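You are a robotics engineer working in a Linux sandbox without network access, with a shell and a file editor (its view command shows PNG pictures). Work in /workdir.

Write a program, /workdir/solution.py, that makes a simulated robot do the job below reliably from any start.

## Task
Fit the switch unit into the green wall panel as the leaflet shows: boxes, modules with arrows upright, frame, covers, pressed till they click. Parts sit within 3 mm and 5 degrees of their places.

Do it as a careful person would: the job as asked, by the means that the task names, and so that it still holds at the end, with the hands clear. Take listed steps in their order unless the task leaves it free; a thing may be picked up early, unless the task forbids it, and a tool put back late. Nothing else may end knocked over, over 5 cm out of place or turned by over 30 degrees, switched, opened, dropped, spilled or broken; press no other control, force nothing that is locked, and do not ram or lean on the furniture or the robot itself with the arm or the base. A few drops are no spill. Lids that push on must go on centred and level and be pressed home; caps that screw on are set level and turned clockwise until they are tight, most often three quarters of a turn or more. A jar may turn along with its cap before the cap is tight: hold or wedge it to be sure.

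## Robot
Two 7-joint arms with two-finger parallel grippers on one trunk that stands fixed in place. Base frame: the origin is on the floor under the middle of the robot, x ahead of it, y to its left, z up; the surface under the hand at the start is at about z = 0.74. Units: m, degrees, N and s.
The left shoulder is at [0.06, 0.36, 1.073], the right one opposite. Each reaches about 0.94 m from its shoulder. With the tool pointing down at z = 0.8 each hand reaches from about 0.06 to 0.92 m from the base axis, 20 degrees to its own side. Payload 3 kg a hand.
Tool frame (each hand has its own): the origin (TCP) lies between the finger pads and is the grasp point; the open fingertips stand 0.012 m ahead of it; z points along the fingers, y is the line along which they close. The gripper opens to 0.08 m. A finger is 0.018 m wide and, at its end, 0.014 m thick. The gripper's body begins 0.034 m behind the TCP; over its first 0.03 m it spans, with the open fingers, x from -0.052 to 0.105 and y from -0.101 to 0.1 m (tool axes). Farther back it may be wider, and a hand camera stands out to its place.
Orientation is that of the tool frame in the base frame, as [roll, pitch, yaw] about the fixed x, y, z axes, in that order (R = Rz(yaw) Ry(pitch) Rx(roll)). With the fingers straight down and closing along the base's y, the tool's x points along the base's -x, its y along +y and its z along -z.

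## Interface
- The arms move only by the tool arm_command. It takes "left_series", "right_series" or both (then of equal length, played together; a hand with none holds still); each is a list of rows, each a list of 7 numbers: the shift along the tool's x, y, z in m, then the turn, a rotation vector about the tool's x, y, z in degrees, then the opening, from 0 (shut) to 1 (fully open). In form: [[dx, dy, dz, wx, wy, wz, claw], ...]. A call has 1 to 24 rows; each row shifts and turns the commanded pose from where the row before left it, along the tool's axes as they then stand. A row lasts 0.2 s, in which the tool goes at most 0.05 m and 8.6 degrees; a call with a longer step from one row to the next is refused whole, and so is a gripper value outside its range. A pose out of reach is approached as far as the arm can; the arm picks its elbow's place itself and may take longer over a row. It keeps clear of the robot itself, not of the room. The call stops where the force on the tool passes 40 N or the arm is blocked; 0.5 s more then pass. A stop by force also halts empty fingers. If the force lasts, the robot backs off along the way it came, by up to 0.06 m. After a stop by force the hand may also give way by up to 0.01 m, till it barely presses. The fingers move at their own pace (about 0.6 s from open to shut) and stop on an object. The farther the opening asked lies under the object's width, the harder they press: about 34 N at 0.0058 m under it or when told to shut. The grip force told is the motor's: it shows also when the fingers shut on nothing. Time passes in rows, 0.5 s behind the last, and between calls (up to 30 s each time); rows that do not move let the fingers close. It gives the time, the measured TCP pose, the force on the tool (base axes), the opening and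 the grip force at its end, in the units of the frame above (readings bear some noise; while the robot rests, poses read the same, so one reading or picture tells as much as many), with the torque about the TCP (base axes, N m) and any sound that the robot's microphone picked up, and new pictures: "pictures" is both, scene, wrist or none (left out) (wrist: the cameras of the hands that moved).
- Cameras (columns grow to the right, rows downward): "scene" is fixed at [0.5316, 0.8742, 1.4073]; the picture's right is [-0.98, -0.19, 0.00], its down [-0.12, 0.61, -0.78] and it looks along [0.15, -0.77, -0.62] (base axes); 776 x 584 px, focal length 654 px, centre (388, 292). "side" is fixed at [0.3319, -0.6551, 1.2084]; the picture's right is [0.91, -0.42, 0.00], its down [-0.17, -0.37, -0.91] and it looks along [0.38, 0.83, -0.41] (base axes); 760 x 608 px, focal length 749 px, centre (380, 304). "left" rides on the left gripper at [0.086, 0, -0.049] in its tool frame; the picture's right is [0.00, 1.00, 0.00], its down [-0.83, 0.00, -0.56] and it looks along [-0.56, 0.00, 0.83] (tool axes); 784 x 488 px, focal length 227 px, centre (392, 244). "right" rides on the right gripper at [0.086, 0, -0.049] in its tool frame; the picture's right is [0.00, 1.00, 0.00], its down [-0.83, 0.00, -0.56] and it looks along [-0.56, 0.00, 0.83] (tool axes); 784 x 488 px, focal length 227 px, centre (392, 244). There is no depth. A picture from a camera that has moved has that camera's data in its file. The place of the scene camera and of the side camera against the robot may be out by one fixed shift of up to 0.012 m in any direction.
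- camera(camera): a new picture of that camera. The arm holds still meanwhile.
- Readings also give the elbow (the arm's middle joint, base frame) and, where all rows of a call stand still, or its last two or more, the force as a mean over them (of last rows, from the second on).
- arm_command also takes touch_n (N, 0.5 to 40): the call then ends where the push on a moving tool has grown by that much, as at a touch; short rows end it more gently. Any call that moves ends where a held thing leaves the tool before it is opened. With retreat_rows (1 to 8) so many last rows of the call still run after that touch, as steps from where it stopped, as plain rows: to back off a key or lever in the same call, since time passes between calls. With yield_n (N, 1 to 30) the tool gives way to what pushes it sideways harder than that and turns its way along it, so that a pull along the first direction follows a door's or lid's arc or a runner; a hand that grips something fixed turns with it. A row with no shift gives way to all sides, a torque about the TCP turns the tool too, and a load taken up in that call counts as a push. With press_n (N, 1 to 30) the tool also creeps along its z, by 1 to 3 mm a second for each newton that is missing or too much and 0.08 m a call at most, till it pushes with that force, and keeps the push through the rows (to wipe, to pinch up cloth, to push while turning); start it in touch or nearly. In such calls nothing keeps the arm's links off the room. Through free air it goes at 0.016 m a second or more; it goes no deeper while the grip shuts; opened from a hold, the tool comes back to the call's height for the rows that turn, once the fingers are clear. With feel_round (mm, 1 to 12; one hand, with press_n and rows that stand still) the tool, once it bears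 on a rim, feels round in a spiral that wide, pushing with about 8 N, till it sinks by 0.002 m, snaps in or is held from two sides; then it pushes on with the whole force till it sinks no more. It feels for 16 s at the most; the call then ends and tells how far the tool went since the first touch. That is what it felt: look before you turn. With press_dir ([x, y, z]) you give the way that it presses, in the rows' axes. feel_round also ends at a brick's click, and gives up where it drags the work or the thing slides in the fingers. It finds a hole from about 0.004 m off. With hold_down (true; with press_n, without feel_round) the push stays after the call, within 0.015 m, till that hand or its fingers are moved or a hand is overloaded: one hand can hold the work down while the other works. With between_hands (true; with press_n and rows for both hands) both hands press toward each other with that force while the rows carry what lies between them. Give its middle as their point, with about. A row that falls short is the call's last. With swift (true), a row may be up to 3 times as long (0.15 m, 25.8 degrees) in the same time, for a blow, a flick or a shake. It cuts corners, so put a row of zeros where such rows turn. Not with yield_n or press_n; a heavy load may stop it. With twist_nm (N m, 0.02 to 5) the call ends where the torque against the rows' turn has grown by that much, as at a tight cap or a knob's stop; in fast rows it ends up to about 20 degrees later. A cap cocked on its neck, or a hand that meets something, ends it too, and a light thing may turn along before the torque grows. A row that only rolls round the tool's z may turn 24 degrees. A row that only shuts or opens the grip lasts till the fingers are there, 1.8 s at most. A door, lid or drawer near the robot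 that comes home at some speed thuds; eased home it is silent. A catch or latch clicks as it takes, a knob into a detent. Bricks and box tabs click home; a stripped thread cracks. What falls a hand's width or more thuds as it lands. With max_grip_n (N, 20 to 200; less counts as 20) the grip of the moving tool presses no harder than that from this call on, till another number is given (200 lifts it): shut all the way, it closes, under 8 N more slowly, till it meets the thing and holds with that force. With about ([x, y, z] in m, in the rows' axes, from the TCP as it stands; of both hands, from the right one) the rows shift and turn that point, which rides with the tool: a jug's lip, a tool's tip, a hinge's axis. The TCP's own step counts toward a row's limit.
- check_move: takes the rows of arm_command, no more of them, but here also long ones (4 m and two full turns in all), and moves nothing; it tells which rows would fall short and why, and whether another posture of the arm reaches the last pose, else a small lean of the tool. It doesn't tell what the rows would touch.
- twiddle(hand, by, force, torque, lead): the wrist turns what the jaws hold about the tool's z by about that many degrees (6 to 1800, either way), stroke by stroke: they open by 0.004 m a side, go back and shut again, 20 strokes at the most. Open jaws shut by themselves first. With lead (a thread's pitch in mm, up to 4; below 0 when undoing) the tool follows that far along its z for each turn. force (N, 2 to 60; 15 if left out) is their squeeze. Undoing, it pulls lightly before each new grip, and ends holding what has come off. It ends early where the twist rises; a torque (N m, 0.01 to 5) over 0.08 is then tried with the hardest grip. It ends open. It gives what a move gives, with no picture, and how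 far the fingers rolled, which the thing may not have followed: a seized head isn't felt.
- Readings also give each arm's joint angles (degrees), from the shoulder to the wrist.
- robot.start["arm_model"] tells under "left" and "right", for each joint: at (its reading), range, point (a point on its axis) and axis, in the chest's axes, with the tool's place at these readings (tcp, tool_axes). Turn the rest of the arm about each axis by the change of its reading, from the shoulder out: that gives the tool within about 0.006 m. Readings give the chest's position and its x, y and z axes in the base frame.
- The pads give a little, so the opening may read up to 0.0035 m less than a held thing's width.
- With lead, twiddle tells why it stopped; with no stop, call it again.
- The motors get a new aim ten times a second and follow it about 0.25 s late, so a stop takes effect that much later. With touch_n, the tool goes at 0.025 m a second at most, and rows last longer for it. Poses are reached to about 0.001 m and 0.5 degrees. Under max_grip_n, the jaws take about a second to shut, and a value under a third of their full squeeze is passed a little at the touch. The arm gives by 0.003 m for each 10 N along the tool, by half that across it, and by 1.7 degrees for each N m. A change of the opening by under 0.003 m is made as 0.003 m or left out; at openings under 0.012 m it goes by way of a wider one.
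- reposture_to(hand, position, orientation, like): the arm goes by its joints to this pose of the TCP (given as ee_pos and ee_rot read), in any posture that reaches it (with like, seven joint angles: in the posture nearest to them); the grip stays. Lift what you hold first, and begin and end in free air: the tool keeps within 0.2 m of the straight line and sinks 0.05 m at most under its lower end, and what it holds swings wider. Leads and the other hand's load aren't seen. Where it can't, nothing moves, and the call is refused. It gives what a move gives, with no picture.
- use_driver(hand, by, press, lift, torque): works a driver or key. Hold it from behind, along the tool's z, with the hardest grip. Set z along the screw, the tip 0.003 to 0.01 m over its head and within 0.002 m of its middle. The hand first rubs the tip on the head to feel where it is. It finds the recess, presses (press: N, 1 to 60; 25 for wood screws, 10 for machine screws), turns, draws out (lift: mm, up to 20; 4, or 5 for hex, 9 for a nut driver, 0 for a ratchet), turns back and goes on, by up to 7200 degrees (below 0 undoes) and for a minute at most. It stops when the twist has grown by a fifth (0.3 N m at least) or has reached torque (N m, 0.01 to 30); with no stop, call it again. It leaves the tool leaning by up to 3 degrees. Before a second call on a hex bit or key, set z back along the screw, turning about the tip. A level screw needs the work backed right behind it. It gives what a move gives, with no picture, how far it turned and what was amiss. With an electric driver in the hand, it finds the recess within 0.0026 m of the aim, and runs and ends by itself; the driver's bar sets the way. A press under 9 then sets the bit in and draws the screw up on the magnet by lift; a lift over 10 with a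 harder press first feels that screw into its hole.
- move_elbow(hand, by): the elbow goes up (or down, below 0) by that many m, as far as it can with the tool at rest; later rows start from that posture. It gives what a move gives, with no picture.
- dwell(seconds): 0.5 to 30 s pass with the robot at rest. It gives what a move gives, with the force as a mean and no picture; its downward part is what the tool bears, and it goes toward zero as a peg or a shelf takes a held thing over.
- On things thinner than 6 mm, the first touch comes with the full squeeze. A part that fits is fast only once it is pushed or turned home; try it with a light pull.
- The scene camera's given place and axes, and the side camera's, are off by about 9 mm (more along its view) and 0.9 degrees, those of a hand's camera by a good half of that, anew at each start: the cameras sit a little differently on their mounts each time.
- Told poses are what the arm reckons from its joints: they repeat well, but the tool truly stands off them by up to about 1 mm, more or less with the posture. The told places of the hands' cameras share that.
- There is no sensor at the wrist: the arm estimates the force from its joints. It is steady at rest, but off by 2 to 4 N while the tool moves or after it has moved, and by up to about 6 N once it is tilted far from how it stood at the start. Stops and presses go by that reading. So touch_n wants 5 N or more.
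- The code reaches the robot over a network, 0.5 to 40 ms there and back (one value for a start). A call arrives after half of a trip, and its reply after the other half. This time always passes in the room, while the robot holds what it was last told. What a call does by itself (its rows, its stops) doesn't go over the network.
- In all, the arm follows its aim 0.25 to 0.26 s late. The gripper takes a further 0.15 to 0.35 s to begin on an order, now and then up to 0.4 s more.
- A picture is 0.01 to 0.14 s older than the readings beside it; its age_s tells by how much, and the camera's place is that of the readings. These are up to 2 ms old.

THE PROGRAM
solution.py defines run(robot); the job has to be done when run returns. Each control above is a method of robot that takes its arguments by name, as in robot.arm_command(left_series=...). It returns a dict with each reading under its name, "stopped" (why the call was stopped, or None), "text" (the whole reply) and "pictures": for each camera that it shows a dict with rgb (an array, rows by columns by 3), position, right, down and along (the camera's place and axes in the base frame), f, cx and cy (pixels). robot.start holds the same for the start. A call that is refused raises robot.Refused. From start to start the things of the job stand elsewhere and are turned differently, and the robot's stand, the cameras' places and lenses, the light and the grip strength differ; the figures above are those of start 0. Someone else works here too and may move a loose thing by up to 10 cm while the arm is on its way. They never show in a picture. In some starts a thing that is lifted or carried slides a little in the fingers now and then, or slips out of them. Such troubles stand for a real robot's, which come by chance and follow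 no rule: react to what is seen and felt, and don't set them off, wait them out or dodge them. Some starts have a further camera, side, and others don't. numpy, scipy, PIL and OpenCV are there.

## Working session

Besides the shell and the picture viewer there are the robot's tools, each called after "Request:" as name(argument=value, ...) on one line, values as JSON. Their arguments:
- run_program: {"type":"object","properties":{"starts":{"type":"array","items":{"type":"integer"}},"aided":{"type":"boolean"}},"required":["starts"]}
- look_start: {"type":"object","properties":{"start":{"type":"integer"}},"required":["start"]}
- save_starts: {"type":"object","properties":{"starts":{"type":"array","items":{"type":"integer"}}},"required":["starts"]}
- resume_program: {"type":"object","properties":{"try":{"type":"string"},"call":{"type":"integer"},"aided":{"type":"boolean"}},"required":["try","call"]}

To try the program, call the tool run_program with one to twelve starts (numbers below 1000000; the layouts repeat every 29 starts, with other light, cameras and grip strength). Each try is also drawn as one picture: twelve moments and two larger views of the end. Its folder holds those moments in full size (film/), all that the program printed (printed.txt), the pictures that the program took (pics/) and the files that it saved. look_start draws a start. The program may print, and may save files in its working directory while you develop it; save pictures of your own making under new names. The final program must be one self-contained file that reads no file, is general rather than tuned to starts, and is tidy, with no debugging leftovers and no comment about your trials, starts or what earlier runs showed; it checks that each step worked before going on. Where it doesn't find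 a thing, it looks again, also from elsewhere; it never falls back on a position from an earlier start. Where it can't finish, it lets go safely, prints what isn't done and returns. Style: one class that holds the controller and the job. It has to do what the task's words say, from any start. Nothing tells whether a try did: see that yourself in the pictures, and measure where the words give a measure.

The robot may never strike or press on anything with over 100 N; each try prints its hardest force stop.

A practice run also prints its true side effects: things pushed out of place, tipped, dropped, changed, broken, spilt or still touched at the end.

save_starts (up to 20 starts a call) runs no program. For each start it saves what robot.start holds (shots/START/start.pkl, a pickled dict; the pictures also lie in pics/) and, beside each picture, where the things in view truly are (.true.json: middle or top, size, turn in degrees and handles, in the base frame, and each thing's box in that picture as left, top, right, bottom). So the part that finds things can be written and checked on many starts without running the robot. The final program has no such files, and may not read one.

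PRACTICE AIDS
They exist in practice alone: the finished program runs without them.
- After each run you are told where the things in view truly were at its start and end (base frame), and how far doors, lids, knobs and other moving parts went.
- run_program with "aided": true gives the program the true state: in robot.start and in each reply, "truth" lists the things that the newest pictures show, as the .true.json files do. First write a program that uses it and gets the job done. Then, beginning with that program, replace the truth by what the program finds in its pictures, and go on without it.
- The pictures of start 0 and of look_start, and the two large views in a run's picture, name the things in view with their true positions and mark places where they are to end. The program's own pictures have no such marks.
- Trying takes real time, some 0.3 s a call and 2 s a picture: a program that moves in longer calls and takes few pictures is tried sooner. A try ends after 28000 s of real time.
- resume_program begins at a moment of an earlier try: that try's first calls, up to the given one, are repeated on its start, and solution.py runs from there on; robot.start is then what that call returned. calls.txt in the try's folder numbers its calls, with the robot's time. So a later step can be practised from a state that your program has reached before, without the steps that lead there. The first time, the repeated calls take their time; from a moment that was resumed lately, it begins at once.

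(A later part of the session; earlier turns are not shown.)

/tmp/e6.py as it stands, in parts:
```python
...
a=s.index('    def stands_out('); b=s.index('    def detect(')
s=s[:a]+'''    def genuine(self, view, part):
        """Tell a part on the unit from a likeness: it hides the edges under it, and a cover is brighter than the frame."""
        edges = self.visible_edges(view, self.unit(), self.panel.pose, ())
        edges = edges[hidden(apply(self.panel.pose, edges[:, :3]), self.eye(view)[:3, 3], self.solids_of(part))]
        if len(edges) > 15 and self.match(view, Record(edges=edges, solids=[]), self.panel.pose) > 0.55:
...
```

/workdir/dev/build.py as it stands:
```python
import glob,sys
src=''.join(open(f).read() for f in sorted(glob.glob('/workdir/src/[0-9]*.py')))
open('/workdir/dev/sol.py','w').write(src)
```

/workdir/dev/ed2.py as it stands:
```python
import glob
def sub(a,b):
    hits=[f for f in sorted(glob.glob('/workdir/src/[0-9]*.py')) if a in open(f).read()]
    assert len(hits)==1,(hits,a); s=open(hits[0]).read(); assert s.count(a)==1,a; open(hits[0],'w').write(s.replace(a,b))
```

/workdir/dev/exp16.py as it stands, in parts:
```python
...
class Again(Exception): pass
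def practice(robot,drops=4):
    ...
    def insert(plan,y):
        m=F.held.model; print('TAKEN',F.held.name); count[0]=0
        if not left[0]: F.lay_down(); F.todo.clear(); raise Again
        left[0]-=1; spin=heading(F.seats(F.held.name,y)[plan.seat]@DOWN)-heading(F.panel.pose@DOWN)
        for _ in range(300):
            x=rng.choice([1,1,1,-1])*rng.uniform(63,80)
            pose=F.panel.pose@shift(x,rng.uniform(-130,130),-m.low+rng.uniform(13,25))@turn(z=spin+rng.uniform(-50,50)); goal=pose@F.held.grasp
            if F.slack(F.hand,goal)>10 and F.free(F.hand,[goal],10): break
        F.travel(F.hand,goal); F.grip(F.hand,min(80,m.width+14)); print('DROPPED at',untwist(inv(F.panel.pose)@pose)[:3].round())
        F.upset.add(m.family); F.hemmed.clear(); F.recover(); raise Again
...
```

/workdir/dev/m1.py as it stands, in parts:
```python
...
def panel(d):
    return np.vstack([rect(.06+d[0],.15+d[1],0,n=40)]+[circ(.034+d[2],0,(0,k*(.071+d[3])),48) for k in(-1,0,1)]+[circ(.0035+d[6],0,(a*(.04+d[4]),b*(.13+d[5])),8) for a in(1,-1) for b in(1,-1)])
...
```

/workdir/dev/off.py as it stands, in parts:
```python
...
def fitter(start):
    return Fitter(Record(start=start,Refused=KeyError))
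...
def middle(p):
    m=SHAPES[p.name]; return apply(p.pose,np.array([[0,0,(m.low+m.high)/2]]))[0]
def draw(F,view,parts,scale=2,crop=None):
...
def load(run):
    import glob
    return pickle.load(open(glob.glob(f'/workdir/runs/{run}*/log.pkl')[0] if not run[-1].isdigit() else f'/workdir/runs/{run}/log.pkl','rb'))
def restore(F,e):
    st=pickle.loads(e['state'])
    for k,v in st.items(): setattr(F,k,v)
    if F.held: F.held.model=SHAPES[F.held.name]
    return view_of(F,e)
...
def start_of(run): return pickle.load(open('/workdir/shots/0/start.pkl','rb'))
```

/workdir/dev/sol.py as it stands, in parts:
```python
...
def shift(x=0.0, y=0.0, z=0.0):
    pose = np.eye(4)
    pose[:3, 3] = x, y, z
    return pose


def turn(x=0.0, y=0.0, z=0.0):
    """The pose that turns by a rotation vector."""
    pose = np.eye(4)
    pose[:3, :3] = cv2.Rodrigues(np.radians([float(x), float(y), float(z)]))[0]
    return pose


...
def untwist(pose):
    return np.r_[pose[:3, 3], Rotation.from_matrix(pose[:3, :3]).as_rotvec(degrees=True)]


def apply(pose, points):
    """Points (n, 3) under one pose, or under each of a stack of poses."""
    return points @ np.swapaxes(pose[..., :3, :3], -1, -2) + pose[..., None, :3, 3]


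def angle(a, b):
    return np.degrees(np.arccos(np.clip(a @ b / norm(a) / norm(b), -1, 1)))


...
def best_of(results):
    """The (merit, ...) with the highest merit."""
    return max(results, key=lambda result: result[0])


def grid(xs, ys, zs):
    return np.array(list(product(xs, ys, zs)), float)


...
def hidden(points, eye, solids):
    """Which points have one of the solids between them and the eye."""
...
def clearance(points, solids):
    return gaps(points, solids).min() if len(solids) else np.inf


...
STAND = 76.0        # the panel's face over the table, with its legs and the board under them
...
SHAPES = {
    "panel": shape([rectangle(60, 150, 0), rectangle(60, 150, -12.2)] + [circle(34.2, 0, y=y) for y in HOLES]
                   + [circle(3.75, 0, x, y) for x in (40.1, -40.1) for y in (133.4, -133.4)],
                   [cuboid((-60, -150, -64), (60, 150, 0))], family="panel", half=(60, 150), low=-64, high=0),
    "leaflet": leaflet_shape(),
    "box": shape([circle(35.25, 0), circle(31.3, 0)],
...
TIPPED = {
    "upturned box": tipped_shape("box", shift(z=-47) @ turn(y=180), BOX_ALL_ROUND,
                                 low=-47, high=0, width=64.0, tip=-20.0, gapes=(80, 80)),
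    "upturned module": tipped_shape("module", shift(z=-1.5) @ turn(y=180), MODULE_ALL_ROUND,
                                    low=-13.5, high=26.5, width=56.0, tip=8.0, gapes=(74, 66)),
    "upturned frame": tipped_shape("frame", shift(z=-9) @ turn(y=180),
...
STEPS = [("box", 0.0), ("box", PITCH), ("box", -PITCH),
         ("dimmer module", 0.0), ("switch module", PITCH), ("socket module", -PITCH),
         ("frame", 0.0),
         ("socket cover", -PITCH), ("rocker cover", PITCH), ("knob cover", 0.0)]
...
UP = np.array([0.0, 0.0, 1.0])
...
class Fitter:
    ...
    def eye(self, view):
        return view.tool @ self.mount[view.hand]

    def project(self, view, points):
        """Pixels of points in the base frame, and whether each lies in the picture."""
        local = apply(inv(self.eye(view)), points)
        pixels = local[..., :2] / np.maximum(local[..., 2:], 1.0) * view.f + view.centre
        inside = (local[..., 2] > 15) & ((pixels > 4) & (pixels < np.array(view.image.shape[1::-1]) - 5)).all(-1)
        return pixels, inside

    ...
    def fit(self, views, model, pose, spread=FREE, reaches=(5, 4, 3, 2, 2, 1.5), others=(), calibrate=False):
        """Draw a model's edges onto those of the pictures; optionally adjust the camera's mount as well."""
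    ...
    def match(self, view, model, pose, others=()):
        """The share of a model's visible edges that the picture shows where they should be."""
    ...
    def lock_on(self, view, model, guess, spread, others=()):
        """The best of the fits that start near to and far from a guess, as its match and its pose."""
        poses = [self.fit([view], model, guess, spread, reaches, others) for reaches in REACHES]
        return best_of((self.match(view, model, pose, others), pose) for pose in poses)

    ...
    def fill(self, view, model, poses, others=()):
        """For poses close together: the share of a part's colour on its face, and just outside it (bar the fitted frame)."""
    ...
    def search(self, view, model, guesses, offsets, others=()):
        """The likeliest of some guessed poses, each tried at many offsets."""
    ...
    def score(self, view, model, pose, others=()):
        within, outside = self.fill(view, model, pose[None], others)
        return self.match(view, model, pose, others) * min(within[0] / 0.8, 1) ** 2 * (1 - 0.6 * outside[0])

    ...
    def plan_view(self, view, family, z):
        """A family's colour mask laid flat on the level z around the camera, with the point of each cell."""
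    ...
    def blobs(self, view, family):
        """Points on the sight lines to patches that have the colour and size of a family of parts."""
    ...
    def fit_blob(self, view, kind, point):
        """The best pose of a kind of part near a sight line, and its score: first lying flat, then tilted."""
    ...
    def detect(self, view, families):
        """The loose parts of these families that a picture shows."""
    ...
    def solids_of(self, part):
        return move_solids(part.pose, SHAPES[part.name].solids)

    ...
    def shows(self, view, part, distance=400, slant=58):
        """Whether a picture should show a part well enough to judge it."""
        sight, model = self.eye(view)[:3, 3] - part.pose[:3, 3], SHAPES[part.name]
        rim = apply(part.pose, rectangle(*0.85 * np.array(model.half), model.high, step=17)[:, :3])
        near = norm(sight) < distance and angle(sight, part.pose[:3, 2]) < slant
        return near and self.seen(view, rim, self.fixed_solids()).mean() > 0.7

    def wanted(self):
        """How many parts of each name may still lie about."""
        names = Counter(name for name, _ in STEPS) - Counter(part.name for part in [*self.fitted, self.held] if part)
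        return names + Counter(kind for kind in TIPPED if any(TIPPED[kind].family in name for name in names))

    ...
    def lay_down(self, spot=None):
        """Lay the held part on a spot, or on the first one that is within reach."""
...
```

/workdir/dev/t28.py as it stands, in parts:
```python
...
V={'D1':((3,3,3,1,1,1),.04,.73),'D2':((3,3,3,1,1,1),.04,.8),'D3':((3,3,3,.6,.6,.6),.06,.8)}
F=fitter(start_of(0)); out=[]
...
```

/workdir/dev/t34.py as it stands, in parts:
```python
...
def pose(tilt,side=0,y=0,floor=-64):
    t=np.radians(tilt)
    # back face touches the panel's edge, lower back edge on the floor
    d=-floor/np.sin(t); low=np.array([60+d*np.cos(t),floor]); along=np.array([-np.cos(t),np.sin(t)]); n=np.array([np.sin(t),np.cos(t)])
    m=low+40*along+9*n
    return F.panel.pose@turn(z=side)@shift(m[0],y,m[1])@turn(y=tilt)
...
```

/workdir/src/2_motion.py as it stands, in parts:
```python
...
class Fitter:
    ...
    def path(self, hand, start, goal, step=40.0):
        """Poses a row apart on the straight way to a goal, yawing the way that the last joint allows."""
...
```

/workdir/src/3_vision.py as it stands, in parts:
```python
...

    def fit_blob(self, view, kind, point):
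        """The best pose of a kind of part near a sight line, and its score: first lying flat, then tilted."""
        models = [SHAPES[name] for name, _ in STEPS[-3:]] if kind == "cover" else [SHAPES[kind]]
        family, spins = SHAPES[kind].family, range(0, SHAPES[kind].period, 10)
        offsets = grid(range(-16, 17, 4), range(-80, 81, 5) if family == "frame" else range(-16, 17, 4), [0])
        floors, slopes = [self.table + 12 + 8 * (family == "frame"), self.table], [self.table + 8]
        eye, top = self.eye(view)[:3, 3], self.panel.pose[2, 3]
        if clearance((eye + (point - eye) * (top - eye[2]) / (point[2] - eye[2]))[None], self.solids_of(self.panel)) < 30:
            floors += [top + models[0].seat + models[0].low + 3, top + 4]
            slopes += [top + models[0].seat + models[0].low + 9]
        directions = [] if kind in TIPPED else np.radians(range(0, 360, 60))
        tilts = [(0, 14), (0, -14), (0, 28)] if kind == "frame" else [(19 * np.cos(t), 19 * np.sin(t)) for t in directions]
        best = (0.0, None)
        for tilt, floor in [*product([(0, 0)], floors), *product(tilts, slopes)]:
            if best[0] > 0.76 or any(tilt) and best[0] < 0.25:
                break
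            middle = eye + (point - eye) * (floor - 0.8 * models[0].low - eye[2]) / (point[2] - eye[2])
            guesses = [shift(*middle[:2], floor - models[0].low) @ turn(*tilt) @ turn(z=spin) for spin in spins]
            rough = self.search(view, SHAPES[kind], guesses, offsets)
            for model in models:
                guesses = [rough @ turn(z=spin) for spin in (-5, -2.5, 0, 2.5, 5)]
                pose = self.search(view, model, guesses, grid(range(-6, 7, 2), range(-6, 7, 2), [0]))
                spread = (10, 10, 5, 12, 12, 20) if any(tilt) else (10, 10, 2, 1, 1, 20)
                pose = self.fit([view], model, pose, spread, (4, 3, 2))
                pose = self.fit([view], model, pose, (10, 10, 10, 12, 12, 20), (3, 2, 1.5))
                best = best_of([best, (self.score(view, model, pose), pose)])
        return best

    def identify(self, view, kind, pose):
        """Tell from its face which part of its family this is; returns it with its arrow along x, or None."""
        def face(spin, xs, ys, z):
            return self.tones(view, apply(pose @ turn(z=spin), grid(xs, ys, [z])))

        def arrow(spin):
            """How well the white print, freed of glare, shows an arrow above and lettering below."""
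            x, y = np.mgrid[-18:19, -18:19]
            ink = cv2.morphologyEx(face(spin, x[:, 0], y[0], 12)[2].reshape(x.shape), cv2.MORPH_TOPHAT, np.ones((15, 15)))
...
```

```bash
cd /workdir && python3 - <<'E'
import sys; sys.path.insert(0,'dev')
from ed2 import sub
sub('''        """The best pose of a kind of part near a sight line, and its score: first lying flat, then tilted."""''',
'''        """The best pose of a kind of part near a sight line, and its score: first lying flat, then tilted.

        A part that may have dropped is also tried on top of the frame, and leaning steeply.
        """''')
sub('''        best = (0.0, None)
        for tilt, floor in [*product([(0, 0)], floors), *product(tilts, slopes)]:
            if best[0] > 0.76 or any(tilt) and best[0] < 0.25:
                break
''','''        ways = [*product([(0, 0)], floors), *product(tilts, slopes)]
        if family in self.upset - {"frame"}:
            ways.insert(len(floors), ((0, 0), self.table + 29))
            ways += [((42 * np.cos(t), 42 * np.sin(t)), self.table + 22) for t in np.radians(range(0, 360, 45)) if kind == family]
        best = (0.0, None)
        for tilt, floor in ways:
            if best[0] > 0.76 or any(tilt) and best[0] < (0.1 if family in self.upset else 0.25):
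                break
''')
E
cat > dev/t41.py <<'E'
from off import *
import sys
from multiprocessing import Pool
J=[(7002,'module',c) for c in (88,90,93,95,98,100,108,110,118,120)]+[(7004,'module',c) for c in (72,74,77,79,82,84,87,89)]+[(7003,'box',c) for c in (119,121,124,126,129,131)]
def job(a):
    s,fam,c=a; L=load(f'078_start{s}'); e=min(L,key=lambda e:abs(e['call']-c)); F=fitter(start_of(0)); v=restore(F,e); F.table=F.panel.pose[2,3]-STAND; F.upset={fam}; F.todo=[STEPS[3 if fam=='module' else 0]]
    t=time.process_time(); r=F.detect(v,[fam])
    return f"{s} {e['call']} {time.process_time()-t:.0f}s "+'; '.join(f'{p.name} {p.score:.2f} {middle(p).round()} t{angle(p.pose[:3,2],UP):.0f}' for p in r if middle(p)[0]>640)
if __name__=='__main__':
    with Pool(4) as P:
        for l in P.imap(job,J): print(l,flush=True)
E
nproc; cd dev && OMP_NUM_THREADS=1 OPENBLAS_NUM_THREADS=1 timeout 560 python3 t41.py
```

```text
2
7002 88 12s upturned module 0.41 [ 672. -357.  760.] t2
7002 90 12s dimmer module 0.72 [ 696. -118.  784.] t48
7002 93 10s 
7002 95 13s upturned module 0.45 [753.  65. 807.] t9; upturned module 0.54 [765. 176. 764.] t7; upturned module 0.41 [764. -52. 808.] t6
7002 98 11s upturned module 0.41 [ 654. -351.  775.] t1
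7002 100 15s upturned module 0.47 [766. 176. 768.] t9; dimmer module 0.41 [ 694. -113.  784.] t45; upturned module 0.48 [764. -52. 811.] t6
7002 108 10s 
7002 110 15s upturned module 0.45 [ 704. -109.  770.] t3
7002 118 10s switch module 0.40 [ 683. -170.  835.] t2
7002 120 9s upturned module 0.52 [ 656. -357.  763.] t1
7004 72 15s upturned module 0.46 [734. 324. 753.] t6; upturned module 0.41 [777.  33. 786.] t20
7004 74 16s upturned module 0.51 [722. 324. 757.] t12
7004 77 14s dimmer module 0.70 [ 802. -206.  772.] t0; upturned module 0.59 [ 787. -352.  760.] t2
7004 79 13s dimmer module 0.77 [ 802. -207.  772.] t0; upturned module 0.47 [ 797. -100.  804.] t0; upturned module 0.44 [ 775. -348.  754.] t2
7004 82 12s 
7004 84 13s dimmer module 0.82 [ 802. -204.  774.] t0; upturned module 0.46 [799. -59. 810.] t9
7004 87 13s upturned module 0.44 [ 792. -344.  773.] t2
7004 89 12s dimmer module 0.82 [ 802. -205.  773.] t0; upturned module 0.49 [797. -60. 810.] t7
7003 119 5s box 0.50 [697.  77. 790.] t5
7003 121 5s box 0.45 [721. 157. 786.] t31; box 0.47 [722.  69. 791.] t43
7003 124 5s 
7003 126 4s upturned box 0.55 [693. 159. 793.] t62; box 0.45 [721.  70. 790.] t43
7003 129 3s 
7003 131 6s fallen box 0.87 [674. 145. 820.] t5; upturned box 0.54 [675.  36. 845.] t3
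```

```bash
cd /workdir && python3 - <<'E'
import sys; sys.path.insert(0,'dev')
from ed2 import sub
sub('''        A part that may have dropped is also tried on top of the frame, and leaning steeply.
''','''        A part that may have dropped is also tried on top of the frame, and on its side with its face raised.
''')
sub('''        ways = [*product([(0, 0)], floors), *product(tilts, slopes)]
        if family in self.upset - {"frame"}:
            ways.insert(len(floors), ((0, 0), self.table + 29))
            ways += [((42 * np.cos(t), 42 * np.sin(t)), self.table + 22) for t in np.radians(range(0, 360, 45)) if kind == family]
        best = (0.0, None)
        for tilt, floor in ways:
            if best[0] > 0.76 or any(tilt) and best[0] < (0.1 if family in self.upset else 0.25):
                break
            middle = eye + (point - eye) * (floor - 0.8 * models[0].low - eye[2]) / (point[2] - eye[2])
            guesses = [shift(*middle[:2], floor - models[0].low) @ turn(*tilt) @ turn(z=spin) for spin in spins]
''','''        floors += [self.table + 29] * (family in self.upset and family != "frame")
        raised = [self.table + 15, self.table + 29] * kind.startswith("fallen")
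        best = (0.0, None)
        for tilt, pitch, floor in [*product([(0, 0)], [0], floors), *product([(0, 0)], [-28], raised), *product(tilts, [0], slopes)]:
            if best[0] > 0.76 or any(tilt) and best[0] < 0.25:
                break
            middle = eye + (point - eye) * (floor - 0.8 * models[0].low - eye[2]) / (point[2] - eye[2])
            guesses = [shift(*middle[:2], floor - models[0].low) @ turn(*tilt) @ turn(z=spin) @ turn(y=pitch) for spin in spins]
''')
sub('''if any(tilt) else (10, 10, 2, 1, 1, 20)''','''if any(tilt) or pitch else (10, 10, 2, 1, 1, 20)''')
sub('''                     "leaflet": (red < 0) & (blue > 0.08)}''','''                     "leaflet": (red < 0) & (blue > 0.08), "module body": azure | scarlet | (red < 0.1) & (light < -0.7)}''')
sub('''    def blobs(self, view, family):
        """Points on the sight lines to patches that have the colour and size of a family of parts."""
        points, mask = self.plan_view(view, family, self.table + 35)
''','''    def blobs(self, view, family, colour):
        """Points near the panel on the sight lines to patches that have a colour and the size of a family of parts."""
        points, mask = self.plan_view(view, colour, self.table + 35)
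''')
sub('''        return points[peaks][np.argsort(-response[peaks])]
''','''        points = points[peaks][np.argsort(-response[peaks])]
        around = apply(inv(self.panel.pose @ shift(-100)), points)[:, :2]
        behind = self.solids_of(self.leaflet) if self.leaflet else []
        return list(points[~hidden(points, self.eye(view)[:3, 3], behind) & (abs(around) < (440, 520)).all(1)])
''')
sub('''        behind = self.solids_of(self.leaflet) if self.leaflet else []
        points = self.blobs(view, family)
        around = apply(inv(self.panel.pose @ shift(-100)), points)[:, :2]
        points = points[~hidden(points, self.eye(view)[:3, 3], behind) & (abs(around) < (440, 520)).all(1)]
''','''        points = self.blobs(view, family, family)[:8]
        if tipped and family == "module":      # its plate may merge with the frame
            bodies = self.blobs(view, family, "module body")
            points += [body for body in bodies if all(norm(body - point) > 10 for point in points)][:3]
''')
sub("for point in [*points[:8], *(seat","for point in [*points, *(seat")
E
cd dev && sed -i 's/Pool(4)/Pool(2)/' t41.py && OMP_NUM_THREADS=1 OPENBLAS_NUM_THREADS=1 timeout 560 python3 t41.py
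```

```text
7002 88 16s upturned module 0.41 [ 672. -357.  760.] t2
7002 90 16s 
7002 93 16s upturned module 0.42 [ 648. -338.  785.] t2
7002 95 16s upturned module 0.45 [753.  65. 807.] t9; upturned module 0.54 [765. 176. 764.] t7; upturned module 0.41 [764. -52. 808.] t6; upturned module 0.45 [753.  65. 807.] t9
7002 98 15s upturned module 0.41 [ 654. -351.  775.] t1
7002 100 15s upturned module 0.47 [766. 176. 768.] t9; upturned module 0.48 [764. -52. 811.] t6
7002 108 9s 
7002 110 14s upturned module 0.45 [ 704. -109.  770.] t3
7002 118 9s switch module 0.40 [ 683. -170.  835.] t2; fallen module 0.51 [ 701. -123.  790.] t33
7002 120 12s upturned module 0.52 [ 656. -357.  763.] t1
7004 72 17s upturned module 0.46 [734. 324. 753.] t6; upturned module 0.41 [777.  33. 786.] t20
7004 74 15s upturned module 0.51 [722. 324. 757.] t12; upturned module 0.50 [836.  27. 789.] t1
7004 77 15s dimmer module 0.70 [ 802. -206.  772.] t0; upturned module 0.59 [ 787. -352.  760.] t2
7004 79 12s dimmer module 0.77 [ 802. -207.  772.] t0; upturned module 0.47 [ 797. -100.  804.] t0; upturned module 0.44 [ 775. -348.  754.] t2
7004 82 15s fallen module 0.40 [710. 265. 808.] t5; fallen module 0.42 [798. -42. 797.] t28; upturned module 0.57 [834.  26. 790.] t1
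7004 84 14s dimmer module 0.82 [ 802. -204.  774.] t0; upturned module 0.46 [799. -59. 810.] t9; upturned module 0.64 [835.  27. 787.] t0
7004 87 15s fallen module 0.48 [706. 263. 811.] t8; upturned module 0.44 [ 792. -344.  773.] t2
7004 89 13s dimmer module 0.82 [ 802. -205.  773.] t0; upturned module 0.49 [797. -60. 810.] t7; upturned module 0.62 [835.  27. 790.] t1
7003 119 5s box 0.50 [697.  77. 790.] t5
7003 121 5s fallen box 0.72 [702. 157. 800.] t20
7003 124 5s fallen box 0.80 [719. 164. 792.] t35
7003 126 4s fallen box 0.49 [701. 159. 802.] t23; fallen box 0.77 [704.  80. 801.] t25
7003 129 3s 
7003 131 5s fallen box 0.87 [674. 145. 820.] t5; upturned box 0.54 [675.  36. 845.] t3
```

```bash
cd /workdir/dev && cat > t42.py <<'E'
from off import *
L=load('078_start7002'); F=fitter(start_of(0)); V={}
for c in (90,95,100,110,118):
    e=min(L,key=lambda e:abs(e['call']-c)); V[c]=restore(F,e)
F.table=F.panel.pose[2,3]-STAND; F.upset={'module'}; F.todo=[STEPS[3]]
m=SHAPES['dimmer module']; best=(0,None)
for t in (40,48,56):
  for yaw in (-5,5,15):
    g=shift(700,-118,790)@turn(z=yaw)@turn(y=t); g=F.search(V[90],m,[g],grid(range(-8,9,2),range(-8,9,2),[0]))
    best=best_of([best,F.lock_on(V[90],m,g,(8,8,8,8,8,8))])
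P=F.fit(list(V.values()),m,best[1],(5,5,5,5,5,5)); print(best[0],untwist(P))
ims=[]
for c,v in V.items():
    eye=F.eye(v)[:3,3]; ctr=apply(P,np.array([[0,0,-8]]))[0]; tp=eye+(ctr-eye)*(F.table+35-eye[2])/(ctr[2]-eye[2])
    seeds=F.blobs(v,'module','module')[:8]+F.blobs(v,'module','module body')[:5]; d=[norm(s-tp) for s in seeds]
    fp=P@inv(SHAPES['fallen module'].own)
    print(c,'upright %.2f m%.2f'%(F.score(v,m,P),F.match(v,m,P)),'fallen %.2f'%F.score(v,SHAPES['fallen module'],fp),'fill',F.fill(v,m,P[None]),'shows',F.shows(v,Record(name='fallen module',pose=fp),520,68),F.shows(v,Record(name='dimmer module',pose=P),520,68),'seed',np.round(d))
    s=seeds[int(np.argmin(d))]; sc,p=F.fit_blob(v,'fallen module',s); print('    blob %.2f'%sc,untwist(inv(fp)@p))
    ims.append(draw(F,v,[Record(name='fallen module',pose=fp)],2)); u=F.project(v,ctr[None])[0][0].astype(int)*2; ims[-1]=cv2.resize(cv2.getRectSubPix(ims[-1],(260,260),tuple(map(float,u))),(320,320))
cv2.imwrite('../view/a.png',np.hstack(ims))
E
OMP_NUM_THREADS=1 python3 t42.py
```

```text
0.8334942631589561 [ 701.09 -118.62  788.73   17.3    45.51   11.91]
90 upright 0.54 m0.65 fallen 0.59 fill (array([1.]), array([0.27])) shows False True seed [ 11. 371. 178.  81. 308. 411. 243. 266.   6. 250. 223. 147. 360.]
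    blob 0.41 [ 3.46 -3.01  4.75 -9.2  -6.4  14.16]
95 upright 0.62 m0.73 fallen 0.79 fill (array([1.]), array([0.27])) shows False True seed [427. 204. 292.   8.  93. 346. 198. 248. 236.   8. 221.]
    blob 0.42 [ -1.07  -2.99  -6.15 -13.41  13.82  -3.73]
100 upright 0.49 m0.58 fallen 0.61 fill (array([1.]), array([0.24])) shows False True seed [430. 204. 296.   7.  94. 198. 291. 182. 242.   8. 243.]
    blob 0.54 [-1.17  0.7  -0.29 -5.   -2.1  13.67]
110 upright 0.66 m0.74 fallen 0.70 fill (array([0.99]), array([0.19])) shows True True seed [223.   2. 206. 252.  83. 287. 239. 280. 227.   2. 279. 376. 210.]
    blob 0.43 [ 10.87   5.42  26.22 -33.21   6.95 -75.09]
118 upright 0.41 m0.63 fallen 0.51 fill (array([1.]), array([0.59])) shows True False seed [238.  15. 287. 420. 364. 419. 253. 212. 236.  11.]
    blob 0.51 [ 0.63 -4.86  2.76 -8.74 -2.62 -2.45]
```

View /workdir/view/a.png

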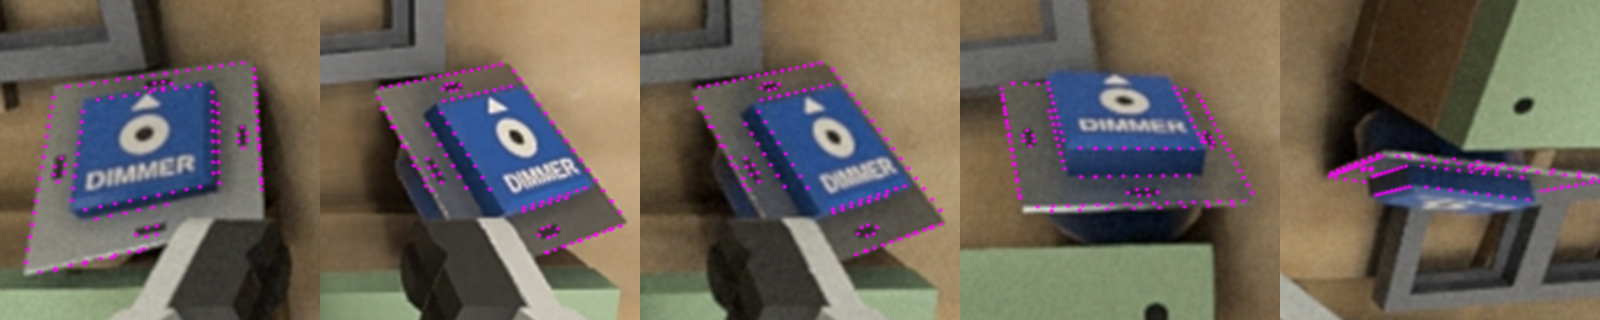

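```bash
cd /workdir && python3 - <<'E'
import re
s=open('src/3_vision.py').read()
a=s.index('    def fit_blob('); b=s.index('    def identify(')
new='''    def postures(self, kind, model, on_panel):
        """How a kind of part may lie, the likeliest first: its tilt, its pitch about its own y, and the level under it.

        A part that may have dropped is also tried on top of the frame, and leaning steeply.
        """
        def all_round(size, step):
            return [(size * np.cos(t), size * np.sin(t)) for t in np.radians(range(0, 360, step)) if kind not in TIPPED]

        frame, seat = model.family == "frame", self.panel.pose[2, 3] + model.seat + model.low
        dropped = model.family in self.upset and not frame
        floors = [self.table + 12 + 8 * frame, self.table] + [seat + 3, self.panel.pose[2, 3] + 4] * on_panel
        tilts = [(0, 14), (0, -14), (0, 28)] if frame else all_round(19, 60)
        yield from product([(0, 0)], [0], floors + [self.table + 29] * dropped)
        yield from product([(0, 0)], [-28] * kind.startswith("fallen"), [self.table + 15, self.table + 29])
        yield from product(tilts, [0], [self.table + 8] + [seat + 9] * on_panel)
        yield from product(all_round(42, 45) * dropped, [0], [self.table + 22])

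    def fit_blob(self, view, kind, point):
        """The best pose of a kind of part near a sight line, and its score."""
        models = [SHAPES[name] for name, _ in STEPS[-3:]] if kind == "cover" else [SHAPES[kind]]
        family, spins = SHAPES[kind].family, range(0, SHAPES[kind].period, 10)
        offsets = grid(range(-16, 17, 4), range(-80, 81, 5) if family == "frame" else range(-16, 17, 4), [0])
        eye, top = self.eye(view)[:3, 3], self.panel.pose[2, 3]
        crossing = eye + (point - eye) * (top - eye[2]) / (point[2] - eye[2])
        best = (0.0, None)
        for tilt, pitch, floor in self.postures(kind, models[0], bool(clearance(crossing[None], self.solids_of(self.panel)) < 30)):
            if best[0] > 0.76 or any(tilt) and best[0] < 0.25:
                break
            middle = eye + (point - eye) * (floor - 0.8 * models[0].low - eye[2]) / (point[2] - eye[2])
            guesses = [shift(*middle[:2], floor - models[0].low) @ turn(*tilt) @ turn(z=spin) @ turn(y=pitch) for spin in spins]
            rough = self.search(view, SHAPES[kind], guesses, offsets)
            for model in models:
                guesses = [rough @ turn(z=spin) for spin in (-5, -2.5, 0, 2.5, 5)]
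                pose = self.search(view, model, guesses, grid(range(-6, 7, 2), range(-6, 7, 2), [0]))
                spread = (10, 10, 5, 12, 12, 20) if any(tilt) or pitch else (10, 10, 2, 1, 1, 20)
                pose = self.fit([view], model, pose, spread, (7, 5, 4, 3, 2) if pitch or norm(tilt) > 30 else (4, 3, 2))
                pose = self.fit([view], model, pose, (10, 10, 10, 12, 12, 20), (3, 2, 1.5))
                best = best_of([best, (self.score(view, model, pose), pose)])
        return best

'''
open('src/3_vision.py','w').write(s[:a]+new+s[b:])
E
cd dev && OMP_NUM_THREADS=1 OPENBLAS_NUM_THREADS=1 timeout 570 python3 t41.py
```

```text
7002 88 18s upturned module 0.41 [ 672. -357.  760.] t2
7002 90 17s dimmer module 0.72 [ 696. -118.  784.] t48
7002 93 19s 
7002 95 21s upturned module 0.45 [753.  65. 807.] t9; upturned module 0.54 [765. 176. 764.] t7; upturned module 0.41 [764. -52. 808.] t6; upturned module 0.45 [753.  65. 807.] t9
7002 98 19s 
7002 100 19s upturned module 0.47 [766. 176. 768.] t9; upturned module 0.48 [764. -52. 811.] t6
7002 108 13s 
7002 110 20s upturned module 0.45 [ 704. -109.  770.] t3
7002 118 12s switch module 0.40 [ 683. -170.  835.] t2; switch module 0.42 [ 676. -178.  843.] t1
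7002 120 14s dimmer module 0.48 [ 697. -119.  782.] t45; upturned module 0.52 [ 656. -357.  763.] t1; dimmer module 0.48 [ 697. -119.  785.] t52
7004 72 19s upturned module 0.46 [734. 324. 753.] t6; upturned module 0.41 [777.  33. 786.] t20
7004 74 19s upturned module 0.51 [722. 324. 757.] t12; upturned module 0.50 [836.  27. 789.] t1
7004 77 19s dimmer module 0.70 [ 802. -206.  772.] t0; upturned module 0.59 [ 787. -352.  760.] t2
7004 79 14s dimmer module 0.77 [ 802. -207.  772.] t0; upturned module 0.47 [ 797. -100.  804.] t0; upturned module 0.44 [ 775. -348.  754.] t2
7004 82 19s fallen module 0.46 [798. -45. 797.] t28; upturned module 0.57 [834.  26. 790.] t1
7004 84 18s dimmer module 0.82 [ 802. -204.  774.] t0; upturned module 0.46 [799. -59. 810.] t9; upturned module 0.64 [835.  27. 787.] t0
7004 87 20s upturned module 0.44 [ 792. -344.  773.] t2
7004 89 17s dimmer module 0.82 [ 802. -205.  773.] t0; upturned module 0.49 [797. -60. 810.] t7; upturned module 0.62 [835.  27. 790.] t1
7003 119 7s box 0.50 [697.  77. 790.] t5
7003 121 6s fallen box 0.72 [702. 157. 800.] t20
7003 124 6s fallen box 0.82 [720. 163. 791.] t35
7003 126 6s fallen box 0.73 [702. 159. 800.] t20; fallen box 0.77 [704.  80. 801.] t25
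7003 129 4s 
7003 131 5s fallen box 0.87 [674. 145. 820.] t5; upturned box 0.54 [675.  36. 845.] t3
```

```bash
cd /workdir && python3 dev/build.py && python3 - <<'E'
s=open('dev/exp16.py').read()
s=s.replace('''        if not left[0]: F.lay_down()''','''        if m.family=='box' and 'other' not in SHAPES:
            SHAPES['other']=SHAPES['box']; others=[p for p in F.loose if p.name=='box']; wanted,detect=F.wanted,F.detect
            for p in others: p.name='other'; p.score=2.0
            F.wanted=lambda: wanted()+Counter(other=2)-Counter(box=len(others))
            F.detect=lambda v,f: [q for q in detect(v,f) if all(norm((q.pose-p.pose)[:2,3])>45 for p in others)]
        if not left[0]: F.lay_down()''')
open('dev/exp16.py','w').write(s)
E
cat > solution.py <<'E'
import sys; sys.path.insert(0,'/workdir/dev')
from exp16 import practice as run
E
```

```text
(no output)
```

Request:
run_program(starts=[7002,7003,7004,7008,7009,7010,7012,7015], aided=true)

```text
start 7002: the simulator could not run this start; take another

start 7003: the simulator could not run this start; take another

start 7004: the simulator could not run this start; take another

start 7008: the simulator could not run this start; take another

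start 7009: the simulator could not run this start; take another

start 7010: the simulator could not run this start; take another

start 7012: the simulator could not run this start; take another

start 7015: the simulator could not run this start; take another
```

```bash
cd /workdir && cp dev/final_v5.py solution.py
```

```text
(no output)
```

```bash
cd /workdir && df -h . /tmp | cat; free -m; du -sh runs; ls -d runs/* | tail -4; python3 -c "import sys; sys.path.insert(0,'dev'); import exp16; print('imports')"; ps aux --sort=-%cpu | head -5 | cut -c1-160
```

```text
Filesystem      Size  Used Avail Use% Mounted on
/dev/vda        252G   19G   63G  24% /
/dev/vda        252G   19G   63G  24% /
               total        used        free      shared  buff/cache   available
Mem:            3984         366        3322          13         552        3618
Swap:              0           0           0
16G	runs
runs/078_start7004
runs/078_start7005
runs/078_start7006
runs/078_start7007
imports
USER       PID %CPU %MEM    VSZ   RSS TTY      STAT START   TIME COMMAND
root     14608  0.6  0.0      0     0 ?        I     2026   2:47 [kdamond.0]
root         1  0.4  0.3  67228 14440 ?        S<Ll  2026   9:37 /process_api --firecracker-init --addr 0.0.0.0:2024 --max-ws-buffer-size 32768 --block-local-co
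root     18368  0.0  0.0      0     0 ?        I    00:52   0:01 [kworker/1:2-events_power_efficient]
```

```bash
cd /workdir && cat > solution.py <<'E'
import sys; sys.path.insert(0,'/workdir/dev')
from exp16 import practice as run
E
```

```text
(no output)
```

Request:
run_program(starts=[7020,7021,7022,7024,7025,7027], aided=true)

```text
start 7020: the program ran to its end; ended at 579 s after 114 calls; force stops 0; side effects: none; picture: runs/080_start7020/film.png
truly, at the start (base frame, m): grey triple frame middle [0.75, 0.0, 0.764], turned -90.0 degrees; orange cavity box middle [0.575, 0.217, 0.775], turned -90.0 degrees; orange cavity box middle [0.575, 0.32, 0.775], turned -90.0 degrees; orange cavity box middle [0.68, 0.217, 0.775], turned -90.0 degrees; black switch module middle [0.478, -0.218, 0.76], turned -30.0 degrees; rocker cover middle [0.772, 0.322, 0.761], turned -116.0 degrees; blue dimmer module middle [0.769, -0.233, 0.772], turned 165.0 degrees; knob cover middle [0.718, -0.322, 0.764], turned 180.0 degrees; red socket module middle [0.575, -0.217, 0.772], turned -90.0 degrees; socket cover middle [0.765, 0.17, 0.761], turned -90.0 degrees; green wall panel middle [0.6, 0.0, 0.784], turned -90.0 degrees; switch kit board middle [0.66, 0.0, 0.75], turned -90.0 degrees
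truly, at the end (base frame, m): grey triple frame middle [0.779, 0.003, 0.764], turned -90.0 degrees; orange cavity box middle [0.575, 0.217, 0.775], turned -90.0 degrees; orange cavity box middle [0.575, 0.32, 0.775], turned -90.0 degrees; orange cavity box middle [0.68, 0.217, 0.775], turned -90.0 degrees; black switch module middle [0.478, -0.218, 0.76], turned -30.0 degrees; rocker cover middle [0.772, 0.322, 0.761], turned -116.0 degrees; blue dimmer module middle [0.403, 0.0, 0.76], turned -90.0 degrees; knob cover middle [0.718, -0.322, 0.764], turned 180.0 degrees; red socket module middle [0.575, -0.217, 0.772], turned -90.0 degrees; socket cover middle [0.765, 0.17, 0.761], turned -90.0 degrees; green wall panel middle [0.605, 0.0, 0.784], turned -90.0 degrees; switch kit board middle [0.66, 0.0, 0.75], turned -90.0 degrees
TAKEN dimmer module | TAKEN dimmer module | TAKEN dimmer module | TAKEN dimmer module | there is no way to take the dimmer module. | TAKEN dimmer module | ALL RETAKEN

start 7021: the program ran to its end; ended at 657 s after 162 calls; force stops 0; side effects: none; picture: runs/080_start7021/film.png
truly, at the start (base frame, m): grey triple frame middle [0.8, 0.0, 0.764], turned -90.0 degrees; orange cavity box middle [0.625, 0.217, 0.775], turned -90.0 degrees; orange cavity box middle [0.625, 0.32, 0.775], turned -90.0 degrees; orange cavity box middle [0.73, 0.217, 0.775], turned -90.0 degrees; black switch module middle [0.579, -0.35, 0.772], turned 107.0 degrees; rocker cover middle [0.718, 0.33, 0.761], turned 88.0 degrees; blue dimmer module middle [0.803, -0.212, 0.772], turned 88.0 degrees; knob cover middle [0.788, -0.317, 0.764], turned -164.0 degrees; red socket module middle [0.532, -0.145, 0.76], turned 81.0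 degrees; socket cover middle [0.868, 0.193, 0.757], turned 175.0 degrees; green wall panel middle [0.65, 0.0, 0.784], turned -90.0 degrees; switch kit board middle [0.71, 0.0, 0.75], turned -90.0 degrees
truly, at the end (base frame, m): grey triple frame middle [0.8, -0.001, 0.764], turned -92.0 degrees; orange cavity box middle [0.625, 0.217, 0.775], turned -90.0 degrees; orange cavity box middle [0.754, 0.156, 0.786], turned -85.0 degrees; orange cavity box middle [0.73, 0.218, 0.775], turned -89.0 degrees; black switch module middle [0.579, -0.35, 0.772], turned 107.0 degrees; rocker cover middle [0.718, 0.33, 0.761], turned 88.0 degrees; blue dimmer module middle [0.803, -0.212, 0.772], turned 88.0 degrees; knob cover middle [0.788, -0.317, 0.764], turned -164.0 degrees; red socket module middle [0.532, -0.145, 0.76], turned 81.0 degrees; socket cover middle [0.868, 0.193, 0.757], turned 175.0 degrees; switch kit board middle [0.71, 0.0, 0.75], turned -90.0 degrees; green wall panel middle [0.65, 0.0, 0.784], turned -90.0 degrees; switch unit leaflet middle [1.032, -0.019, 0.873], turned -95.0 degrees
TAKEN box | TAKEN box | TAKEN box | TAKEN box | there is no way to take the fallen box. | RAKE fallen box [115. 158. -30.] yaw 17 | there is no way to take the fallen box. | RAKE fallen box [115. 158. -29.] yaw 17 | there is no way to take the fallen box. | RAKE fallen box [115. 158. -30.] yaw 17 | there is no way to take the fallen box. | RAKE fallen box [115. 158. -30.] yaw 17 | there is no way to take the fallen box. | RAKE fallen box [114. 158. -29.] yaw 17 | there is no way to take the fallen box. | RAKE fallen box [115. 158. -30.] yaw 17 | there is no way to take the fallen box. | RAKE fallen box [115. 158. -29.] yaw 17 | there is no way to take the fallen box.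 | FAILED the box could not be fitted

start 7022: the program ran to its end; ended at 656 s after 80 calls; force stops 0; side effects: none; picture: runs/080_start7022/film.png
truly, at the start (base frame, m): grey triple frame middle [0.75, 0.0, 0.764], turned -90.0 degrees; orange cavity box middle [0.575, 0.217, 0.775], turned -90.0 degrees; orange cavity box middle [0.617, 0.314, 0.775], turned 6.0 degrees; orange cavity box middle [0.68, 0.217, 0.775], turned -90.0 degrees; black switch module middle [0.57, -0.338, 0.772], turned 22.0 degrees; rocker cover middle [0.812, 0.262, 0.758], turned -115.0 degrees; blue dimmer module middle [0.732, -0.177, 0.772], turned -10.0 degrees; knob cover middle [0.76, -0.333, 0.764], turned 43.0 degrees; red socket module middle [0.481, -0.214, 0.76], turned -99.0 degrees; socket cover middle [0.765, 0.17, 0.761], turned -90.0 degrees; green wall panel middle [0.6, 0.0, 0.784], turned -90.0 degrees; switch kit board middle [0.66, 0.0, 0.75], turned -90.0 degrees
truly, at the end (base frame, m): grey triple frame middle [0.766, 0.001, 0.764], turned -91.0 degrees; orange cavity box middle [0.575, 0.217, 0.775], turned -90.0 degrees; orange cavity box middle [0.617, 0.314, 0.775], turned 6.0 degrees; orange cavity box middle [0.68, 0.217, 0.775], turned -90.0 degrees; black switch module middle [0.689, -0.005, 0.772], turned -40.0 degrees; rocker cover middle [0.812, 0.262, 0.758], turned -115.0 degrees; blue dimmer module middle [0.732, -0.177, 0.772], turned -10.0 degrees; knob cover middle [0.76, -0.333, 0.764], turned 43.0 degrees; red socket module middle [0.481, -0.214, 0.76], turned -99.0 degrees; socket cover middle [0.765, 0.17, 0.761], turned -90.0 degrees; switch kit board middle [0.66, 0.0, 0.75], turned -90.0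 degrees; green wall panel middle [0.6, 0.0, 0.784], turned -90.0 degrees; switch unit leaflet middle [0.981, -0.035, 0.873], turned -91.0 degrees
TAKEN switch module | there is no way to take the switch module. | RAKE switch module [ 89.  -5. -36.] yaw 49 | there is no way to take the switch module. | RAKE switch module [ 89.  -5. -36.] yaw 50 | there is no way to take the switch module. | RAKE switch module [ 90.  -5. -36.] yaw 49 | there is no way to take the switch module. | RAKE switch module [ 89.  -5. -36.] yaw 49 | there is no way to take the switch module. | RAKE switch module [ 89.  -5. -36.] yaw 49 | there is no way to take the switch module. | RAKE switch module [ 89.  -5. -36.] yaw 49 | there is no way to take the switch module. | RAKE switch module [ 89.  -5. -36.] yaw 49 | there is no way to take the switch module. | FAILED the switch module could not be fitted

start 7024: the program ran to its end; ended at 628 s after 94 calls; force stops 0; side effects: none; picture: runs/080_start7024/film.png
truly, at the start (base frame, m): grey triple frame middle [0.8, 0.15, 0.764], turned -90.0 degrees; orange cavity box middle [0.834, 0.417, 0.775], turned 93.0 degrees; orange cavity box middle [0.621, 0.4, 0.775], turned 29.0 degrees; orange cavity box middle [0.73, 0.367, 0.775], turned -90.0 degrees; black switch module middle [0.527, -0.121, 0.76], turned 50.0 degrees; rocker cover middle [0.73, 0.465, 0.761], turned -90.0 degrees; blue dimmer module middle [0.767, -0.01, 0.772], turned 180.0 degrees; knob cover middle [0.637, -0.183, 0.764], turned -147.0 degrees; red socket module middle [0.532, 0.216, 0.76], turned 72.0 degrees; socket cover middle [0.863, 0.312, 0.758], turned 170.0 degrees; green wall panel middle [0.65, 0.15, 0.784], turned -90.0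 degrees; switch kit board middle [0.71, 0.15, 0.75], turned -90.0 degrees
truly, at the end (base frame, m): grey triple frame middle [0.817, 0.153, 0.764], turned -77.0 degrees; orange cavity box middle [0.834, 0.417, 0.775], turned 93.0 degrees; orange cavity box middle [0.621, 0.4, 0.775], turned 29.0 degrees; orange cavity box middle [0.73, 0.367, 0.775], turned -90.0 degrees; black switch module middle [0.527, -0.121, 0.76], turned 50.0 degrees; rocker cover middle [0.73, 0.465, 0.761], turned -90.0 degrees; blue dimmer module middle [0.767, -0.01, 0.772], turned 180.0 degrees; knob cover middle [0.637, -0.183, 0.764], turned -147.0 degrees; red socket module middle [0.746, 0.126, 0.778], turned -12.0 degrees; socket cover middle [0.863, 0.312, 0.758], turned 170.0 degrees; switch kit board middle [0.71, 0.15, 0.75], turned -90.0 degrees; green wall panel middle [0.65, 0.15, 0.784], turned -90.0 degrees; switch unit leaflet middle [1.042, 0.144, 0.873], turned -94.0 degrees
TAKEN socket module | TAKEN socket module | there is no way to take the upturned module. | RAKE upturned module [ 99. -26. -45.] yaw 78 | there is no way to take the upturned module. | GAVE UP

start 7025: the program ran to its end; ended at 873 s after 147 calls; force stops 0; side effects: none; picture: runs/080_start7025/film.png
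truly, at the start (base frame, m): grey triple frame middle [0.8, 0.05, 0.764], turned -90.0 degrees; orange cavity box middle [0.625, 0.267, 0.775], turned -90.0 degrees; orange cavity box middle [0.625, 0.37, 0.775], turned -90.0 degrees; orange cavity box middle [0.73, 0.267, 0.775], turned -90.0 degrees; black switch module middle [0.541, -0.289, 0.76], turned -5.0 degrees; rocker cover middle [0.793, 0.368, 0.761], turned -180.0 degrees; blue dimmer module middle [0.769, -0.179, 0.772], turned 128.0 degrees; knob cover middle [0.749, -0.297, 0.764], turned 44.0 degrees; red socket module middle [0.527, -0.083, 0.76], turned 118.0 degrees; socket cover middle [0.844, 0.222, 0.761], turned 119.0 degrees; green wall panel middle [0.65, 0.05, 0.784], turned -90.0 degrees; switch kit board middle [0.71, 0.05, 0.75], turned -90.0 degrees
truly, at the end (base frame, m): grey triple frame middle [0.813, 0.046, 0.764], turned -75.0 degrees; orange cavity box middle [0.625, 0.267, 0.775], turned -90.0 degrees; orange cavity box middle [0.625, 0.37, 0.775], turned -90.0 degrees; orange cavity box middle [0.73, 0.267, 0.775], turned -90.0 degrees; black switch module middle [0.541, -0.289, 0.76], turned -5.0 degrees; rocker cover middle [0.793, 0.368, 0.761], turned -180.0 degrees; blue dimmer module middle [0.459, 0.05, 0.76], turned 0.0 degrees; knob cover middle [0.749, -0.297, 0.764], turned 44.0 degrees; red socket module middle [0.527, -0.083, 0.76], turned 118.0 degrees; socket cover middle [0.844, 0.222, 0.761], turned 119.0 degrees; green wall panel middle [0.656, 0.052, 0.784], turned -88.0 degrees; switch kit board middle [0.71, 0.05, 0.75], turned -90.0 degrees
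truly, parts that move: white mailer tuck flap turns from 90 (shut) to 0 (open) degrees: -0 at the start, -0 to -0 on the way, -0 at the end
TAKEN dimmer module | the fingers met something beside the dimmer module. | TAKEN dimmer module | TAKEN dimmer module | TAKEN dimmer module | TAKEN dimmer module | ALL RETAKEN

start 7027: the program ran to its end; ended at 424 s after 84 calls; force stops 0; side effects: none; picture: runs/080_start7027/film.png
truly, at the start (base frame, m): grey triple frame middle [0.8, 0.05, 0.764], turned -90.0 degrees; orange cavity box middle [0.625, 0.267, 0.775], turned -90.0 degrees; orange cavity box middle [0.625, 0.37, 0.775], turned -90.0 degrees; orange cavity box middle [0.73, 0.267, 0.775], turned -90.0 degrees; black switch module middle [0.625, -0.27, 0.772], turned -90.0 degrees; rocker cover middle [0.765, 0.381, 0.761], turned 175.0 degrees; blue dimmer module middle [0.758, -0.176, 0.772], turned 1.0 degrees; knob cover middle [0.817, -0.289, 0.764], turned 142.0 degrees; red socket module middle [0.535, -0.204, 0.76], turned -88.0 degrees; socket cover middle [0.836, 0.254, 0.761], turned 178.0 degrees; green wall panel middle [0.65, 0.05, 0.784], turned -90.0 degrees; switch kit board middle [0.71, 0.05, 0.75], turned -90.0 degrees
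truly, at the end (base frame, m): grey triple frame middle [0.8, 0.048, 0.764], turned -98.0 degrees; orange cavity box middle [0.625, 0.267, 0.775], turned -90.0 degrees; orange cavity box middle [0.731, 0.116, 0.792], turned -100.0 degrees; orange cavity box middle [0.73, 0.267, 0.775], turned -90.0 degrees; black switch module middle [0.625, -0.27, 0.772], turned -90.0 degrees; rocker cover middle [0.765, 0.381, 0.761], turned 175.0 degrees; blue dimmer module middle [0.758, -0.176, 0.772], turned 1.0 degrees; knob cover middle [0.817, -0.289, 0.764], turned 142.0 degrees; red socket module middle [0.535, -0.204, 0.76], turned -88.0 degrees; socket cover middle [0.836, 0.254, 0.761], turned 178.0 degrees; switch kit board middle [0.71, 0.05, 0.75], turned -90.0 degrees; green wall panel middle [0.649, 0.05, 0.784], turned -90.0 degrees; switch unit leaflet middle [1.043, -0.024, 0.873], turned -87.0 degrees
TAKEN box | TAKEN box | there is no way to take the fallen box. | GAVE UP
```

```bash
cd /workdir && cp dev/final_v5.py solution.py
```

```text
(no output)
```

```bash
cd /workdir && cmp solution.py dev/final_v5.py && cmp solution.py runs/075_start4120/solution.py && python3 -c "import ast;ast.parse(open('solution.py').read());print('same as tested, parses')"; grep -c STROKE runs/080_*/trace.txt; cat runs/075_start4119/printed.txt
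```

```text
same as tested, parses
runs/080_start7020/trace.txt:0
runs/080_start7021/trace.txt:0
runs/080_start7022/trace.txt:0
runs/080_start7024/trace.txt:0
runs/080_start7025/trace.txt:0
runs/080_start7027/trace.txt:0
```

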